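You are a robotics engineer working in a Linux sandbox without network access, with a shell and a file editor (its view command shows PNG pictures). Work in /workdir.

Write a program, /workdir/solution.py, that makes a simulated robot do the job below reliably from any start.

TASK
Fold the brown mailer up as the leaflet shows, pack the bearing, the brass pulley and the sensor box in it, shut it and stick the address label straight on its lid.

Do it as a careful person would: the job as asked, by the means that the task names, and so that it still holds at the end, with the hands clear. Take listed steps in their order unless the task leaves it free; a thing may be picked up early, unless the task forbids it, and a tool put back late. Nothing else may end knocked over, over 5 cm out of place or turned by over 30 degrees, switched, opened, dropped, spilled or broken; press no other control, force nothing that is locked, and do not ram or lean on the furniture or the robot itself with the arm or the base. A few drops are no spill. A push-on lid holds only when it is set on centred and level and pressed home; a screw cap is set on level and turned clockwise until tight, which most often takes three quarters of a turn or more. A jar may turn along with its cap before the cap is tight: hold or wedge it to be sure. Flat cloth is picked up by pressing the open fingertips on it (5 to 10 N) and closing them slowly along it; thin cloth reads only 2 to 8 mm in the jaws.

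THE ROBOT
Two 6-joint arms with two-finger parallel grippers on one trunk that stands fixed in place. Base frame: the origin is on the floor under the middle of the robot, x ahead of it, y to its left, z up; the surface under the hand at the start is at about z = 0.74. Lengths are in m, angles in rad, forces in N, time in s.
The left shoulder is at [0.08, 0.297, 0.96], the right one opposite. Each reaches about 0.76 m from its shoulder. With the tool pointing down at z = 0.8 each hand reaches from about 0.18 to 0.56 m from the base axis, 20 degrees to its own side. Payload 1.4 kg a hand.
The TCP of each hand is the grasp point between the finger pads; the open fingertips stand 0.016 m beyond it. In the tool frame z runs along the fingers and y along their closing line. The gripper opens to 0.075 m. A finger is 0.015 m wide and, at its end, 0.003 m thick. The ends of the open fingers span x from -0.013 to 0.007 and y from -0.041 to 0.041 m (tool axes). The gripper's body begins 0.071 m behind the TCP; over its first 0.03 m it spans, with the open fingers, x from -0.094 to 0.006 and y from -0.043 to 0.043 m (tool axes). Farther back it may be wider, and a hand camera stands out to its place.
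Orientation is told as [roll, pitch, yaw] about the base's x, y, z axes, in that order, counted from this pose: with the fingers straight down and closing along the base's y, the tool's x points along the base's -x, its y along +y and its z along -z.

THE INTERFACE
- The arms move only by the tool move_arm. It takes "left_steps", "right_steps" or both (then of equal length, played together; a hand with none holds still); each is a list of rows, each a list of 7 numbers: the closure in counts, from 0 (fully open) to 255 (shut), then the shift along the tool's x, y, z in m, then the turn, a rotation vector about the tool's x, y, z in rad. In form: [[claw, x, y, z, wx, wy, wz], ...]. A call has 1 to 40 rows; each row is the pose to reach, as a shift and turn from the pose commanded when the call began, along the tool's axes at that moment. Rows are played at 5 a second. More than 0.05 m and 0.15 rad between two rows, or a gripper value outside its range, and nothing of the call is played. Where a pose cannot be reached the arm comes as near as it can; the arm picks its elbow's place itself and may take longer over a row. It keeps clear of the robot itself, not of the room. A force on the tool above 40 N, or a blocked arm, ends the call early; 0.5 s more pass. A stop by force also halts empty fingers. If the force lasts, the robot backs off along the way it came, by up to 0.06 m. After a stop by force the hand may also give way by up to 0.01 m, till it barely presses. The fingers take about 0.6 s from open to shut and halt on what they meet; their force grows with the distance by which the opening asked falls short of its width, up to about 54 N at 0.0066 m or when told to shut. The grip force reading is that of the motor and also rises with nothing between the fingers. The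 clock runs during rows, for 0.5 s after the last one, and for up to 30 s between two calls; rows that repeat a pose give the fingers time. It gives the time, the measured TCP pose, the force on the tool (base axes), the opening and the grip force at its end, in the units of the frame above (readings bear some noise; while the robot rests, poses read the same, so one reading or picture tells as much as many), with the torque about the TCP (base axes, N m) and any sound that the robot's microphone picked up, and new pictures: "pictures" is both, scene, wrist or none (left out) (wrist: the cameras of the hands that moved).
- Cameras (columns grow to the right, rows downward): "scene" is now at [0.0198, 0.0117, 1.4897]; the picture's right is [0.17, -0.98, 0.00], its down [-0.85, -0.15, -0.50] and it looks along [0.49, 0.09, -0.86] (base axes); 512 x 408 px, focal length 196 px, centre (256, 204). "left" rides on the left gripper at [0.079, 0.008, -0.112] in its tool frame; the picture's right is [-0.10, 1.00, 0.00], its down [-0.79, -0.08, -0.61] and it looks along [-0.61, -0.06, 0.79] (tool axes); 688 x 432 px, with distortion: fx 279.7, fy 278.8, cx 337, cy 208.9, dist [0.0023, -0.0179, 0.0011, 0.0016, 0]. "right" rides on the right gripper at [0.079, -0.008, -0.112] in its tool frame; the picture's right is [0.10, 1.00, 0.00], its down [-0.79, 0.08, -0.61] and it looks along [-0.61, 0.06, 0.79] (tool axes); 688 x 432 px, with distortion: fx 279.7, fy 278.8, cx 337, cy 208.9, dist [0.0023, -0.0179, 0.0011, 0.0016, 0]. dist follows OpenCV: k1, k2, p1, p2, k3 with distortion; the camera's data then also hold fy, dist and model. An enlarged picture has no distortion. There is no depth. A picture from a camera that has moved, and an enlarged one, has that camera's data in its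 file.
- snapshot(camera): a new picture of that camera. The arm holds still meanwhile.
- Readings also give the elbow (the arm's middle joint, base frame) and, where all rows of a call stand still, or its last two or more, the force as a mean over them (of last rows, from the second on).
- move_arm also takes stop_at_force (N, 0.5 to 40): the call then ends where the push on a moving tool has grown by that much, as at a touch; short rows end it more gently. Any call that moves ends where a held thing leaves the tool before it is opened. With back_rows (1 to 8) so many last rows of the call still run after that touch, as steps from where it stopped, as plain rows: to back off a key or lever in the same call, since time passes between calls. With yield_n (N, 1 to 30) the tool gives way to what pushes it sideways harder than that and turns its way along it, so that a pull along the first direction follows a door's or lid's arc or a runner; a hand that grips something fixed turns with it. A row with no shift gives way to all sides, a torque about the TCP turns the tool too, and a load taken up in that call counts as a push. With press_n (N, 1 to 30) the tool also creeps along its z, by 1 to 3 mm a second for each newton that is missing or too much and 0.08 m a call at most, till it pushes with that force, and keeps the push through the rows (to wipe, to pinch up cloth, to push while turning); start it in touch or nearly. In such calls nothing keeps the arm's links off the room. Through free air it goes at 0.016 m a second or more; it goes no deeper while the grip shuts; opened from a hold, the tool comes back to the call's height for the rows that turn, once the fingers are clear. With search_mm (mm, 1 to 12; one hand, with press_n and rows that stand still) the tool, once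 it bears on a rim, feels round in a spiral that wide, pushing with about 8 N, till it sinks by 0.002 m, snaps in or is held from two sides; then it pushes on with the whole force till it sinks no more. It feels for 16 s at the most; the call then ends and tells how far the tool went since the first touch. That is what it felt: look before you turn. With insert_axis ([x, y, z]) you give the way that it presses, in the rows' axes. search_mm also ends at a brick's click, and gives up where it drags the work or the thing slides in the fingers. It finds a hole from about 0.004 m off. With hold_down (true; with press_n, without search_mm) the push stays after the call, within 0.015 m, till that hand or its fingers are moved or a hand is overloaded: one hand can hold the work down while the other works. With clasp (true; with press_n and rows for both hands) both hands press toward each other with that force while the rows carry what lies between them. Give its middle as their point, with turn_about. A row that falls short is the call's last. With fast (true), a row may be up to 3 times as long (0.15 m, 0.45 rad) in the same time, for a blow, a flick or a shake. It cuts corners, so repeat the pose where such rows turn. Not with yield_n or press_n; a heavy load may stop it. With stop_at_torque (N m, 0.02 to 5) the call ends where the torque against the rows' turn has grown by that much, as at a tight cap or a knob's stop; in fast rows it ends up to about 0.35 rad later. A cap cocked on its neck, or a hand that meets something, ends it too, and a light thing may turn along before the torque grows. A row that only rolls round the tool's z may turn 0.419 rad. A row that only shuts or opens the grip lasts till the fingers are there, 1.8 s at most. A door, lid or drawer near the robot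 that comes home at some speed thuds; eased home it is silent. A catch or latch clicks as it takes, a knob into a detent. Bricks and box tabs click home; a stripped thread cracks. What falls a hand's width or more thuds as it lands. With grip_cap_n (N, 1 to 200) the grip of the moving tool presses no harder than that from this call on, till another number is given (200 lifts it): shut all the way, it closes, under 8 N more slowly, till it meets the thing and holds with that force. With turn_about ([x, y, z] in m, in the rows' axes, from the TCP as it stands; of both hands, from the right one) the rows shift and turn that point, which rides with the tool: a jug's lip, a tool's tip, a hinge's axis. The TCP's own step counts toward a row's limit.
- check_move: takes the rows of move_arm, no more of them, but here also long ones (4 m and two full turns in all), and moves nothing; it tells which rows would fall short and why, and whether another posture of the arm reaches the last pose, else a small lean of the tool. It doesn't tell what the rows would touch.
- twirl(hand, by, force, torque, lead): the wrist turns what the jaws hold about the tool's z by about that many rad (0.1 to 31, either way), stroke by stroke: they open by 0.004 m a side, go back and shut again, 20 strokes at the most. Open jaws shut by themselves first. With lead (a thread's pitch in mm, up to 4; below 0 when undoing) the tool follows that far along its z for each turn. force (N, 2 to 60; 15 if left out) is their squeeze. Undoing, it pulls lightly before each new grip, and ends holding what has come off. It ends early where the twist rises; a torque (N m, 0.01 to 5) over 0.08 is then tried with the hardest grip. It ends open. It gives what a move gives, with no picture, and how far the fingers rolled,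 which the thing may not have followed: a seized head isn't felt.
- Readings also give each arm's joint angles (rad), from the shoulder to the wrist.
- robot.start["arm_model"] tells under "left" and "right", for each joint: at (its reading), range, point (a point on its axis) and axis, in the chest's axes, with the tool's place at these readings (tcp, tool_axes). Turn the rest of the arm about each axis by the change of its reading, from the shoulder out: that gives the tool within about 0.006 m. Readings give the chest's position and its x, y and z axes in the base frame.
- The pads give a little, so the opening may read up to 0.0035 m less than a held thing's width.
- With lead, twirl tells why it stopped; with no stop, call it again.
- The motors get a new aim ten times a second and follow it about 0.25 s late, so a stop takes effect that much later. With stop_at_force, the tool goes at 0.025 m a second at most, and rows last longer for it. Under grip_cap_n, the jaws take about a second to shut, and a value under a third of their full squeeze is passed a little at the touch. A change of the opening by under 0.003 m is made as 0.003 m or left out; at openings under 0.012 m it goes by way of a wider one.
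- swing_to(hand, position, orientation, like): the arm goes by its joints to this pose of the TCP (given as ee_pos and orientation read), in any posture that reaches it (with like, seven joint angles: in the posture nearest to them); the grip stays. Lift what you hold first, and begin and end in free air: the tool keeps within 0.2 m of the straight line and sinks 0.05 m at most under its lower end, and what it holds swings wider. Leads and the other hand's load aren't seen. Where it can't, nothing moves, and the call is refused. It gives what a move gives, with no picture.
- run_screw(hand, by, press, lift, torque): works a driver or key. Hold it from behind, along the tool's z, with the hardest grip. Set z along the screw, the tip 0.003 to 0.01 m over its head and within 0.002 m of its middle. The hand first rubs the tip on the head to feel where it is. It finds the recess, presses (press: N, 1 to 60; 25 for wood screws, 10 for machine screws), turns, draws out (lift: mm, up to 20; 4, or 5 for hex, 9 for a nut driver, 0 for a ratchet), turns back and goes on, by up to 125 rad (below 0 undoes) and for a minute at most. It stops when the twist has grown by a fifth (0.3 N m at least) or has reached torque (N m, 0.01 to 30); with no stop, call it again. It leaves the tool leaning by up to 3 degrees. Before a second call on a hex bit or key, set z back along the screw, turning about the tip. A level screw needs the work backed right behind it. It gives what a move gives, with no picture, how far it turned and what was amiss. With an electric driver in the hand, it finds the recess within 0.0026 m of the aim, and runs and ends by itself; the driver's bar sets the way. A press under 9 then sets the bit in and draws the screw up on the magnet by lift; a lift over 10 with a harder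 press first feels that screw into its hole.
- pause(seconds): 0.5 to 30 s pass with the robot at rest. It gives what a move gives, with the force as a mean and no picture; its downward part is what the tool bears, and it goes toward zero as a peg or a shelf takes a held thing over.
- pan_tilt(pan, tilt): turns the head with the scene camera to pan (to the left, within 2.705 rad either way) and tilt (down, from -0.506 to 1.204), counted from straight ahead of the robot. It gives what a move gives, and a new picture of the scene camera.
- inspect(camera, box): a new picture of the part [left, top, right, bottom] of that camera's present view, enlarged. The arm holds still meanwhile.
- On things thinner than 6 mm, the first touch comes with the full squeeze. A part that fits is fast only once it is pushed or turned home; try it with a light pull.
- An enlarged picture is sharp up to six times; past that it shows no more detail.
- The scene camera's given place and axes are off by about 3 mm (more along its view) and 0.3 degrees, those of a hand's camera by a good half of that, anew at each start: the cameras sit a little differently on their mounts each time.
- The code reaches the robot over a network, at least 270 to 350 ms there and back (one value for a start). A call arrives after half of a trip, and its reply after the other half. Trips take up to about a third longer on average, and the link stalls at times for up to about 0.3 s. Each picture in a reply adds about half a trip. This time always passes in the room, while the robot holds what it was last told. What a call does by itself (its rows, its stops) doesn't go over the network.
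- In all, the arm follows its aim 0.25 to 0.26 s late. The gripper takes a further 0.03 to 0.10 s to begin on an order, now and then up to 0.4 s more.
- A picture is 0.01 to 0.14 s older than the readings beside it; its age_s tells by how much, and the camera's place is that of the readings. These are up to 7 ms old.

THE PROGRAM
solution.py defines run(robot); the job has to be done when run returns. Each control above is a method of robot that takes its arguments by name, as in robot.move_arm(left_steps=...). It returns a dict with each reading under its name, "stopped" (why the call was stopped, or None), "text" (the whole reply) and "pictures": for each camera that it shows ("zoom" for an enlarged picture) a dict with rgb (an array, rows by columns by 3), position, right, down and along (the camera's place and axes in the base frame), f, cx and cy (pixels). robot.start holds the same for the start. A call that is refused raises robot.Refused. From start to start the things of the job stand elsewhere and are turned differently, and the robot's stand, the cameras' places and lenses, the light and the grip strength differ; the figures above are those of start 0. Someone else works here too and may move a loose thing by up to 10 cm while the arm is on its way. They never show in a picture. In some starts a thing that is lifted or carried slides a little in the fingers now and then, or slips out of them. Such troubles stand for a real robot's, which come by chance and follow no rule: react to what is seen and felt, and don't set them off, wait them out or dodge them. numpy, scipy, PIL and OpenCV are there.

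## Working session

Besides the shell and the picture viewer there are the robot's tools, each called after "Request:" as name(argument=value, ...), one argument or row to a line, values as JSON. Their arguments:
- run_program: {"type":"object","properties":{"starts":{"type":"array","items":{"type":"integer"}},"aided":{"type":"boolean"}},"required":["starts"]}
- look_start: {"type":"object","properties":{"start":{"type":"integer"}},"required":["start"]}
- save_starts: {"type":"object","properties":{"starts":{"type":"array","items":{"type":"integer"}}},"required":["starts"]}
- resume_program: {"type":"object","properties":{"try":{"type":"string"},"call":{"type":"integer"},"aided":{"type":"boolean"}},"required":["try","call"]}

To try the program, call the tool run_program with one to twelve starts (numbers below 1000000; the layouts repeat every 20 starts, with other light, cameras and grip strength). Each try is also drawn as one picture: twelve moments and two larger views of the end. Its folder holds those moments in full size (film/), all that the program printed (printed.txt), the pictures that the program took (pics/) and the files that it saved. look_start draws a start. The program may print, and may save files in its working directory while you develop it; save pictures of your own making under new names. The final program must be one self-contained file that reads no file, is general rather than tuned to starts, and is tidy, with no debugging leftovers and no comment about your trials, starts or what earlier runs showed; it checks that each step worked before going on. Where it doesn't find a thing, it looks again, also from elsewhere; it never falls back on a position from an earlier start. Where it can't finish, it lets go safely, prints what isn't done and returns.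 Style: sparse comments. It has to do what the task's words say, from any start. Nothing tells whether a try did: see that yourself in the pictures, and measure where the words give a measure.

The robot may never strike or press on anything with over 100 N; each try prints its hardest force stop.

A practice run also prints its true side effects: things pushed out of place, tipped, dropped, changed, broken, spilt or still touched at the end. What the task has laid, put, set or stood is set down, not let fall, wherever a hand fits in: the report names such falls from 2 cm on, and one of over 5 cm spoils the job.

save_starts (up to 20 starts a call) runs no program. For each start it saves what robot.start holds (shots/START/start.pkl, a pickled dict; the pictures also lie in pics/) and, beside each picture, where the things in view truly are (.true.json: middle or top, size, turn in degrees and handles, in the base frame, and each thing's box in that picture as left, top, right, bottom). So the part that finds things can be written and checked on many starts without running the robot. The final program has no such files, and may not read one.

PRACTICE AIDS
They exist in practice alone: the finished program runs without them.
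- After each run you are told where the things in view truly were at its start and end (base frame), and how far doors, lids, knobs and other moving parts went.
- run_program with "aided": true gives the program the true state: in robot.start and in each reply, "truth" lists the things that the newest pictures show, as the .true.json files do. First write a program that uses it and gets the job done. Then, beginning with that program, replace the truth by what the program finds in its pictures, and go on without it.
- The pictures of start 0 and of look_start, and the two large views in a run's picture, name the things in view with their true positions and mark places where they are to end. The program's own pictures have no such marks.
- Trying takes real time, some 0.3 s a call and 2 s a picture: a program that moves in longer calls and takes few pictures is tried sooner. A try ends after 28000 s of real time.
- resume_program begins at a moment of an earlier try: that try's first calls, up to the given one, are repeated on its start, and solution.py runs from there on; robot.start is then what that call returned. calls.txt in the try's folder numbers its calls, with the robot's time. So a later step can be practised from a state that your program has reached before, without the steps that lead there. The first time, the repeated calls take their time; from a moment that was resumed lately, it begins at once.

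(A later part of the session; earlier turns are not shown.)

```bash
cd /workdir && for s in 100 104 116 112 115 118 117; do ./lg 092_start$s 'top bent|side up|stroke|ridge|!!' | sed 's/ fw=.*\(riw=\)/ \1/; s/ lbe=.*\(liw=\)/ \1/; s/ rbe=.*//; s/^ *[0-9]* \[[0-9]*\] //' | awk '/stroke/{n++} n<=7||!/stroke|ridge/' | head -20 | cut -c1-110; done
```

```text
## 092_start100
top bent: r(73 -29 39) e(-1 -2 -4) g70 F(0 -1 0) fw=86
top bent: r(74 -29 39) e(-1 -2 -3) g70 F(1 -1 0) fw=86
top bent: r(74 -29 39) e(-1 -2 -3) g70 F(1 -1 0) fw=86
top bent: r(81 -27 42) e(6 0 -1) g71 F(1 -2 2) riw=15 rwt=110
!! stopped in row 4 (right hand): the force on the tool passed its limit at 40 N (the reading 3 of 18 []
side up: r(61 -24 63) e(0 0 -1) g74 F(3 0 0)
stroke 0: r(65 -25 37) e(-20 -5 19) g49 F(-1 -3 11)
stroke 1: r(63 -30 27) e(-33 -10 8) g50 F(-3 -3 18)
!! stopped in row 7 (right hand): the held thing left the tool; the commanded pose is now the 6 of 10 []
stroke 2: r(67 -26 15) e(-18 -6 -4) g45 F(-2 -2 4)
stroke 3: r(76 -31 8) e(-16 -11 -11) g43 F(-5 -1 8)
!! stopped in row 6 (right hand): the held thing left the tool; the commanded pose is now the 5 of 9 []
stroke 4: r(76 -34 1) e(-9 -14 -17) g37 F(-2 1 -1)
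stroke 5: r(75 -32 5) e(-10 -12 -13) g37 F(-5 1 -4)
ridge: r(93 -43 1) e(12 -22 -36) g28 F(-13 -1 14)
stroke 0: r(75 -27 12) e(-10 -7 -7) g10 F(-4 0 0)
!! stopped in row 7 (right hand): the held thing left the tool; the commanded pose is now the 6 of 10 []
!! stopped in row 8 (right hand): the arm was blocked; the commanded pose is now the measured 7 of 8 ["rightn:
!! stopped in row 6 (right hand): the held thing left the tool; the commanded pose is now the 5 of 10 []
## 092_start104
top bent: r(73 -27 42) e(-1 0 -2) g70 F(2 -1 0) fw=87
top bent: r(74 -28 42) e(-1 -1 -2) g70 F(1 -1 0) fw=87
top bent: r(74 -28 41) e(-1 -1 -3) g70 F(1 -1 0) fw=87
top bent: r(78 -26 45) e(4 1 1) g70 F(2 0 0) riw=15 rwt=116
!! stopped in row 4 (right hand): the force on the tool passed its limit at 40 N (the reading 3 of 18 []
side up: r(54 -22 82) e(-6 2 16) g73 F(7 -3 6)
stroke 0: r(75 -9 57) e(-10 11 36) g14 F(2 -3 14)
stroke 1: r(83 -13 52) e(-13 7 31) g9 F(-1 -3 24)
stroke 2: r(78 -12 56) e(-7 8 35) g5 F(4 -3 19)
!! stopped in row 6 (right hand): the held thing left the tool; the commanded pose is now the 5 of 9 []
stroke 3: r(91 -12 55) e(-1 8 34) g0 F(-4 -1 19)
stroke 4: r(78 -12 56) e(-7 8 35) g0 F(3 -2 19)
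!! stopped in row 7 (right hand): the arm was blocked; the commanded pose is now the measured 6 of 13 []
!! stopped in row 8 (right hand): the arm was blocked; the commanded pose is now the measured 7 of 13 []
stroke 5: r(68 -8 56) e(-17 12 36) g0 F(1 -2 15)
!! stopped in row 8 (right hand): the arm was blocked; the commanded pose is now the measured 7 of 8 []
!! stopped in row 6 (right hand): the arm was blocked; the commanded pose is now the measured 5 of 6 []
!! stopped in row 6 (right hand): the arm was blocked; the commanded pose is now the measured 5 of 6 []
ridge: r(52 -12 67) e(0 0 0) g24 F(0 0 1)
## 092_start116
!! stopped in row 8 (left hand): the force on the tool passed its limit at 40 N (the readings 7 of 11 []
!! stopped in row 11 (left hand): the force on the tool passed its limit at 40 N (the reading 10 of 15 []
top bent: r(73 -29 43) e(-2 -2 -1) g70 F(6 -3 0) fw=85
top bent: r(72 -28 44) e(-2 -1 -1) g71 F(3 -1 0) fw=85
top bent: r(78 -28 46) e(4 -1 2) g71 F(4 -2 1) riw=14 rwt=113
side up: r(56 -23 77) e(-4 1 10) g74 F(4 -2 0)
stroke 0: r(79 -19 23) e(-6 1 1) g18 F(-3 1 1)
stroke 1: r(75 -17 27) e(-21 3 4) g17 F(2 0 17) CLICK
!! stopped in row 10 (right hand): the force on the tool passed its limit at 40 N (the readin 9 of 10 []
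top bent: l(74 -30 44) e(-1 -3 -1) g70 F(1 0 0) riw=47 row=50 rwt=60
top bent: l(72 -28 47) e(-2 -1 1) g70 F(0 0 1) riw=44 row=52 rwt=62
top bent: l(77 -27 46) e(3 0 1) g70 F(1 0 4) riw=44 row=54 rwt=67
side up: l(71 -3 73) e(10 21 3) g75 F(8 1 2)
!! stopped in row 6 (left hand): the force on the tool passed its limit at 45 N (the readings 5 of 6 []
!! stopped in row 4 (left hand): the force on the tool passed its limit at 44 N (the readings 3 of 6 []
stroke 0: l(107 -38 11) e(22 -18 -13) g2 F(0 1 0)
stroke 1: l(119 -45 5) e(27 -25 -20) g2 F(0 1 5)
stroke 2: l(115 -48 5) e(30 -28 -19) g2 F(2 1 2)
stroke 3: l(150 -56 9) e(58 -36 -16) g3 F(0 1 4)
## 092_start112
!! stopped in row 2 (left hand): the force on the tool passed its limit at 40 N (the readings 1 of 6 []
top bent: r(78 -27 45) e(4 0 1) g70 F(3 -4 2) riw=13 rlw=2.1 rwt=117
side up: r(59 -26 70) e(-2 -2 3) g73 F(5 -1 2)
stroke 0: r(84 -19 22) e(-1 1 1) g10 F(-2 1 2)
stroke 1: r(90 -22 20) e(-6 -2 -2) g18 F(2 -1 15)
!! stopped in row 7 (right hand): the held thing left the tool; the commanded pose is now the 6 of 10 []
stroke 2: r(87 -32 5) e(2 -12 -16) g9 F(0 -2 2)
stroke 3: r(90 -32 15) e(-2 -12 -7) g11 F(5 -4 13)
stroke 4: r(85 -33 4) e(0 -13 -17) g9 F(0 -1 4)
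stroke 5: r(85 -32 6) e(0 -12 -15) g9 F(0 -4 -3)
ridge: r(80 -37 26) e(0 -15 -14) g26 F(-5 1 19)
stroke 0: r(80 -30 12) e(-5 -10 -9) g9 F(-3 0 1)
top bent: l(78 -27 45) e(4 0 2) g70 F(1 0 1) liw=11 lwt=121
side up: l(58 -25 70) e(-3 -1 3) g75 F(5 -1 1)
!! -1 of 8 ['left : row 1 (row 1: the arm would meet the other arm; short by 0.01 m and 0.035 rad)']
!! 0 of 9 ['left : row 2 (row 2: the arm would meet the other arm; short by 0.025 m and 0.105 rad)']
!! stopped in row 6 (right hand): the held thing left the tool; the commanded pose is now the 5 of 7 []
## 092_start115
!! stopped in row 12 (left hand): the force on the tool passed its limit at 40 N (the reading 11 of 15 []
top bent: r(78 -28 47) e(4 -1 1) g70 F(2 0 2) riw=12 rlw=4.7 rwt=119
side up: r(59 -24 76) e(-2 0 6) g74 F(4 0 2)
stroke 0: r(81 -18 25) e(-4 2 1) g14 F(1 0 3)
stroke 1: r(89 -22 22) e(-7 -2 -2) g19 F(2 0 16)
!! stopped in row 6 (right hand): the held thing left the tool; the commanded pose is now the 5 of 10 []
stroke 2: r(85 -30 9) e(0 -10 -15) g9 F(0 -1 1)
stroke 3: r(88 -30 19) e(-4 -10 -6) g12 F(5 -3 11)
!! stopped in row 7 (right hand): the held thing left the tool; the commanded pose is now the 6 of 9 []
stroke 4: r(86 -33 9) e(1 -13 -15) g9 F(-2 0 2)
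stroke 5: r(85 -33 11) e(0 -13 -13) g9 F(-6 4 -5)
ridge: r(83 -34 30) e(2 -13 -13) g26 F(-2 1 20)
stroke 0: r(81 -27 16) e(-4 -7 -8) g9 F(-2 0 0)
!! stopped in row 6 (right hand): the held thing left the tool; the commanded pose is now the 5 of 10 []
top bent: l(79 -27 46) e(4 0 1) g70 F(1 -1 2) liw=13 lwt=115
side up: l(58 -26 70) e(-2 -2 4) g73 F(5 -1 2)
!! stopped in row 8 (left hand): the held thing left the tool; the commanded pose is now the 7 of 8 []
!! stopped in row 1 (right hand): the held thing left the tool; the commanded pose is now the 0 of 6 []
## 092_start118
top bent: r(75 -27 43) e(0 0 -1) g70 F(1 -1 0) fw=86
top bent: r(80 -26 44) e(6 1 0) g70 F(1 2 2) riw=13 rwt=116
!! stopped in row 4 (right hand): the force on the tool passed its limit at 40 N (the reading 3 of 18 []
side up: r(58 -25 72) e(-2 -1 5) g73 F(5 -1 3)
stroke 0: r(83 -18 21) e(-2 2 0) g10 F(-3 2 2)
stroke 1: r(88 -23 18) e(-8 -3 -4) g19 F(0 1 15)
!! stopped in row 6 (right hand): the held thing left the tool; the commanded pose is now the 5 of 10 []
stroke 2: r(85 -28 7) e(0 -8 -14) g9 F(-4 4 0)
stroke 3: r(86 -30 16) e(-6 -10 -6) g10 F(6 -3 12)
stroke 4: r(84 -30 6) e(-1 -10 -15) g9 F(-1 1 1)
stroke 5: r(83 -29 8) e(-2 -9 -14) g9 F(1 -2 -2)
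ridge: r(81 -38 27) e(0 -16 -14) g26 F(-4 2 18) CLICK
stroke 0: r(82 -30 12) e(-3 -10 -9) g9 F(-1 0 0)
top bent: l(79 -27 45) e(5 1 2) g70 F(2 0 2) liw=13 low=2.6 lwt=112
side up: l(60 -27 66) e(0 -3 1) g73 F(5 -1 1)
!! -1 of 8 ['left : row 1 (row 1: the arm would meet the other arm; short by 0.011 m and 0.035 rad)']
!! stopped in row 7 (left hand): the force on the tool passed its limit at 40 N (the readings 6 of 87 []
## 092_start117
top bent: r(78 -28 41) e(3 -1 -2) g70 F(3 -1 2) riw=15 rlw=-3.5 rwt=119
side up: r(59 -23 65) e(-2 1 0) g74 F(3 0 1)
stroke 0: r(79 -20 15) e(-6 0 -5) g20 F(-1 0 1)
stroke 1: r(89 -25 12) e(-7 -5 -9) g20 F(1 0 15) CLICK
top bent: l(78 -28 44) e(3 -1 -1) g70 F(1 0 2) liw=13 lwt=120
side up: l(53 -15 83) e(-8 9 14) g73 F(2 2 4)
stroke 0: l(78 -6 56) e(-7 14 33) g5 F(3 -5 19)
stroke 1: l(78 7 55) e(-13 27 32) g5 F(0 -2 23)
stroke 2: l(76 10 56) e(-9 30 33) g5 F(3 -4 23)
!! stopped in row 3 (left hand): the held thing left the tool; the commanded pose is now the 2 of 9 []
!! stopped in row 11 (right hand): the force on the tool passed its limit at 40 N (the readin 10 of 11 []
!! -1 of 5 ['left : row 1 (row 1: the arm would meet the other arm; short by 0.015 m and 0.07 rad)']
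stroke 3: l(99 7 56) e(-25 19 23) g0 F(3 -1 1)
!! -1 of 9 ['left : row 1 (row 1: the arm would meet the other arm; short by 0.024 m and 0.07 rad)']
stroke 4: l(99 7 56) e(-25 19 23) g0 F(2 -1 1)
!! 2 of 7 ['left : row 4 (row 4: the arm would meet the other arm; short by 0.004 m and 0.052 rad)']
!! -1 of 8 ['left : row 1 (row 1: the arm would meet the other arm; short by 0.008 m and 0.122 rad)']
!! 2 of 9 ['left : row 4 (row 4: the arm would meet the other arm; short by 0.005 m and 0.035 rad)']
!! -1 of 9 ['left : row 1 (row 1: the arm would meet the other arm; short by 0.005 m and 0.07 rad)']
```

```bash
cd /workdir && sed -n '/def side_down/,/def on_side/p' src_old5/c_fold.py; for s in 61 66 73; do ./lg 088_start$s '' | sed -n '/side up/,/== side/p' | sed 's/ fw=.*\(riw=\)/ \1/; s/ lbe=.*\(liw=\)/ \1/; s/ rbe=.*//; s/^ *[0-9]* \[[0-9]*\] //' | cut -c1-100 | grep -v '^==' ; done
```

```text
    def side_down(self, h):
        """Squeezes the inner wall down over the ears, then drags it lower till its tab clicks into the slot."""
        A, v = self.arms, -20

        def at(u, z, out, gap, push=(0, 0)):
            return self.aim(h, (u, v, z), (0, out, 22), gap, (push[0], 0, push[1]), X)

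        A.go({h: [at(90, z, out, gap, (-f, -d)) for z, out, gap, f, d in (
            (40, 40, 56, 4, 0.5), (39, 34, 44, 4, 1), (37, 27, 42, 3.5, 1), (33, 20, 40, 3, 1.5), (26, 10, 38, 2, 3), (20, 2, 36, 1, 3))]})
        A.clicked = False

        def rolled(roll, down, grip):
            return self.on_side(h, 0, down, 20, -roll).but(twist=SIDE[h] * self.box.v * min(1, roll / 8) * grip / 30)

        A.go({h: [at(90, 20, 0, gap, (-1, -2)) for gap in (28, 20, 14)] + [rolled(0, 2, 0)] * 8}, grip_cap_n=10)
        self.note('light', h, look=(85, 0))
        for name, grip, way in (
                ('dragged', 10, [rolled(0, down, 0) for down in (6, 11, 16, 20, 23, 26, 26, 26, 2)]),
                ('rolled', 20, [rolled(roll, 10, 20) for roll in (6, 12, 18, 24, 24)]),
                ('rolled back', 10, [rolled(roll, 8, 10) for roll in (18, 12, 6, 0, -3, -3, 0, 0)]),
                ('hard', 54, [rolled(roll, 7 + roll / 2, 54) for roll in (0, 0, 4, 8, 12, 15, 15, 15)]),
                ('hard back', 10, [rolled(roll, 8, 10) for roll in (15, 12, 6, 0, -3, -3, 0, 0)]),
                ('dragged again', 10, [rolled(0, down, 0) for down in (6, 11, 16, 20, 23, 26, 26, 26, 2)])):
            if not A.clicked:
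                A.go({h: way}, grip_cap_n=grip)
                self.note(name, h, look=(85, 0))
        if not A.clicked:
            raise Failed('a side wall does not latch')
        A.go({h: [self.on_side(h, 0, 0, 20)] + [self.on_side(h, 30, 0, 20)] * 3 + [self.on_side(h, 30, z=70)]}, grip_cap_n=200)

    def on_side(self, h, gap=0, down=0, z=26, out=0):
side up: r(58 -26 67) e(-3 -2 3) g74 F(4 0 0)
light: r(80 -22 15) e(-5 -2 -4) g16 F(0 0 0) bw=82 riw=95 row=89 rwt=76
dragged: r(83 -25 7) e(-2 -5 -12) g9 F(-3 0 0) riw=109 row=90 rwt=71
rolled: r(89 -30 12) e(-8 -10 -8) g20 F(3 -1 9) CLICK riw=99 row=90 rwt=81
side up: l(57 -27 71) e(-4 -3 2) g74 F(5 -2 2)
light: l(77 -18 21) e(-8 2 -3) g23 F(-3 1 2) liw=63 low=89 lwt=97
dragged: l(75 -20 17) e(-10 0 -6) g24 F(2 -2 0) liw=64 low=89 lwt=96
!! 3 of 6 ['left : row 5 (row 5: the arm would meet the other arm; short by 0.008 m and 0.105 rad)']
rolled: l(86 -22 18) e(-8 -2 -6) g14 F(4 -3 10) liw=103 low=90 lwt=77
!! -1 of 8 ['left : row 1 (row 1: the arm would meet the other arm; short by 0.009 m and 0.035 rad)'
rolled back: l(86 -22 18) e(-8 -2 -6) g14 F(1 -1 8) liw=103 low=90 lwt=78
hard: l(87 -22 17) e(-6 -2 -7) g12 F(2 -3 14) CLICK liw=98 low=90 lwt=82
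side up: r(59 -28 70) e(-1 -4 2) g74 F(5 -1 1)
light: r(85 -20 22) e(0 0 0) g9 F(0 -1 2) riw=110 row=90 rwt=70
dragged: r(85 -20 18) e(0 0 -4) g9 F(3 -3 1) riw=106 row=90 rwt=74
rolled: r(91 -23 19) e(-6 -3 -4) g22 F(-3 2 10) CLICK riw=100 row=90 rwt=81
side up: l(59 -26 65) e(-1 -2 -1) g73 F(4 -1 1)
light: l(76 -21 19) e(-9 -1 -2) g23 F(-2 -1 2) liw=63 low=89 lwt=97
dragged: l(74 -21 14) e(-11 -1 -7) g24 F(-1 0 0) liw=65 low=89 lwt=96
!! 2 of 6 ['left : row 4 (row 4: the arm would meet the other arm; short by 0.004 m and 0.052 rad)']
rolled: l(86 -25 11) e(-5 -5 -10) g14 F(-2 0 6) CLICK liw=101 low=90 lwt=80
side up: r(58 -26 74) e(-2 -2 6) g75 F(6 -1 1)
light: r(82 -19 24) e(-3 1 1) g12 F(-1 2 4) riw=106 rlw=3.3 row=90 rwt=70
dragged: r(84 -18 24) e(-1 2 1) g8 F(2 -2 1) riw=111 rlw=3.3 row=90 rwt=70
rolled: r(88 -20 23) e(-9 0 0) g20 F(5 -2 11) riw=103 rlw=3.3 row=90 rwt=78
!! stopped in row 5 (right hand): the held thing left the tool; the commanded pose is now the 4 of 8
rolled back: r(86 -26 8) e(1 -6 -14) g9 F(0 0 3) riw=102 row=90 rwt=79
hard: r(88 -26 18) e(-4 -6 -5) g12 F(9 -5 15) CLICK riw=98 row=91 rwt=82
side up: l(60 -26 67) e(-1 -2 2) g73 F(5 -1 0)
light: l(77 -20 20) e(-8 0 1) g22 F(-2 1 2) liw=61 low=89 lwt=98
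dragged: l(76 -20 17) e(-9 0 -2) g22 F(0 -2 0) liw=62 low=89 lwt=98
!! 2 of 6 ['left : row 4 (row 4: the arm would meet the other arm; short by 0.006 m and 0.105 rad)']
rolled: l(78 -25 17) e(-13 -5 -3) g20 F(0 0 10) liw=85 low=90 lwt=80
!! -1 of 8 ['left : row 1 (row 1: the arm would meet the other arm; short by 0.017 m and 0.052 rad)'
rolled back: l(79 -24 17) e(-12 -4 -3) g17 F(-2 -1 8) liw=96 low=90 lwt=74
hard: l(84 -24 17) e(-8 -4 -2) g10 F(5 -5 14) liw=107 low=90 lwt=74
!! -1 of 9 ['left : row 1 (row 1: the arm would meet the other arm; short by 0.009 m and 0.035 rad)'
hard back: l(85 -23 15) e(-8 -3 -4) g12 F(1 -1 9) liw=102 low=90 lwt=78
dragged again: l(82 -21 9) e(-3 -1 -10) g10 F(-1 1 -4) CLICK liw=99 low=90 lwt=81
```

```bash
cd /workdir && f() { sed 's/^ *[0-9]* \[[0-9]*\] //' | cut -c1-${1:-130}; }; for s in 112 115 118; do ./lg 092_start$s 'CLICK' | f 70; done; ./lg 092_start107 'cage|look|space|places' | f | sed -n '2,5p;9,16p'; ./lg 092_start108 'sensor|shut|lifted' | f | head -9;  ./lg 092_start110 '' | sed -n '/== cal2/,$p' | f | head -22
```

```text
## 092_start112
tilted: r(74 -30 42) e(-5 -9 -1) g27 F(3 -4 2) CLICK
stroke 4: l(86 -22 19) e(-6 -2 -2) g13 F(0 -2 8) CLICK
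## 092_start115
stroke 3: r(86 -33 18) e(-6 -13 -6) g11 F(4 -4 11) CLICK
stroke 2: l(82 -23 14) e(-3 -3 -7) g9 F(1 -1 4) CLICK
## 092_start118
ridge: r(81 -38 27) e(0 -16 -14) g26 F(-4 2 18) CLICK
stroke 3: l(86 -22 20) e(-6 -2 0) g11 F(4 -5 12) CLICK
 4 look (341 -95 57) seen 0.78 err(-4 -3 -0.0) | 
 6 look (341 -95 57) seen 0.78 err(-4 -3 -0.0) | 
 18 look (341 -95 57) seen 0.77 err(-4 -3 -0.0) | 
places {'walls': '350 30 -90', 'right': '405 30 -90', 'left': '405 -10 -90', 'lid': '410 15 -90'} space 18 18 18 pivot 391 30 leaf
 49 look (410 13 17) seen 0.98 err(-4 -3 -0.2) | 
cage 22 turn -70 of -107 [(array([-79, 206]), (-40, -8)), (array([138, -58]), (0, 34))]:
 59 look (357 -20 -53) seen 0.96 err(-4 -3 0.1) | 
cage 25 turn -37 of -37 [(array([-138, 58]), (0, 0)), (array([138, -58]), (0, 0))]:
 69 look (357 26 -85) seen 0.96 err(-4 -3 -0.1) | 
space -4:
cage 25 turn -5 of -5 [(array([-138, 58]), (0, 0)), (array([138, -58]), (0, 0))]:
 79 look (360 35 -87) seen 0.96 err(-4 -3 -0.2) | 
## 092_start108
 12 sensor box 0.77 (692 275) err(3 -1 0) tilt 0 
shut: l(124 226 6) e(1 0 -1) g46 F(1 -1 0)
lifted: l(123 226 45) e(0 0 2) g46 F(-2 1 0)
 34 sensor box 0.44 (714 303) err(25 27 124) tilt 0 space 13 grip [51. 42. 14. 0.08]
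 36 sensor box 0.87 (692 275) err(3 -1 0) tilt 0 
 38 sensor box 0.45 (714 304) err(25 28 124) tilt 0 space 13 grip [51. 42. 14. 0.08]
 40 sensor box 0.87 (692 275) err(3 -1 0) tilt 0 
 43 sensor box 0.40 (714 303) err(25 27 124) tilt 0 space 13 grip [51. 42. 14. 0.08]
== cal2: call 82 sim 210 real 446
 84 look (334 92 -92) seen 0.92 err(-1 5 0.0) front=2 right front ear=-0 | 
space 11:
edge: r(93 -69 10) e(-6 -1 -1) g70 F(-1 2 -3) l(39 -25 3) e(3 -1 -3) g0 F(-1 1 20)
ear pinched: r(96 -87 12) e(0 0 -1) g0 F(1 0 0) l(39 -25 3) e(3 -1 -3) g0 F(-1 2 21)
lifted: r(67 -7 69) e(-31 50 31) g0 F(-1 -1 0) l(39 -25 3) e(3 -1 -3) g0 F(0 3 21)
 92 look (334 92 -92) seen 0.79 err(-1 5 -0.1) front=2 right front ear=-0 | 
space 11:
edge: r(93 -68 9) e(-5 0 -2) g71 F(5 0 -1) l(39 -25 3) e(3 -1 -3) g0 F(-1 0 22)
!! stopped in row 11 (left hand): the force on the tool passed its limit at 40 N (the reading 10 of 15 []
ear pinched: r(94 -85 15) e(-2 2 1) g0 F(-1 0 1) l(44 -25 4) e(8 -1 -2) g0 F(0 1 20)
lifted: r(64 -4 76) e(-33 53 38) g0 F(0 -1 1) l(44 -25 4) e(8 -1 -2) g0 F(1 2 20)
102 look (332 99 -95) seen 0.79 err(-2 5 -0.0) front=2 right front ear=-1 | 
space -1:
105 look (333 99 -95) seen 0.96 err(-1 5 -0.0) | 
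space -1:
cage 25 turn 5 of 5 [(array([-138, 58]), (0, 0)), (array([138, -58]), (0, 0))]:
landed: l(151 71 0) e(-1 -1 0) g0 F(2 -1 5) r(152 -73 0) e(0 -1 0) g0 F(-3 2 6)
seated: l(141 66 0) e(3 8 0) g0 F(3 4 5) r(149 -69 0) e(11 -11 0) g0 F(3 -4 3)
slid: l(136 64 0) e(2 10 0) g0 F(4 4 5) r(152 -54 0) e(1 -17 0) g0 F(-1 -5 5)
trimmed: l(133 60 0) e(1 15 1) g0 F(3 3 4) r(158 -36 0) e(7 -11 0) g0 F(1 -3 4)
114 look (339 93 -91) seen 0.96 err(-2 5 -0.3) | 
```

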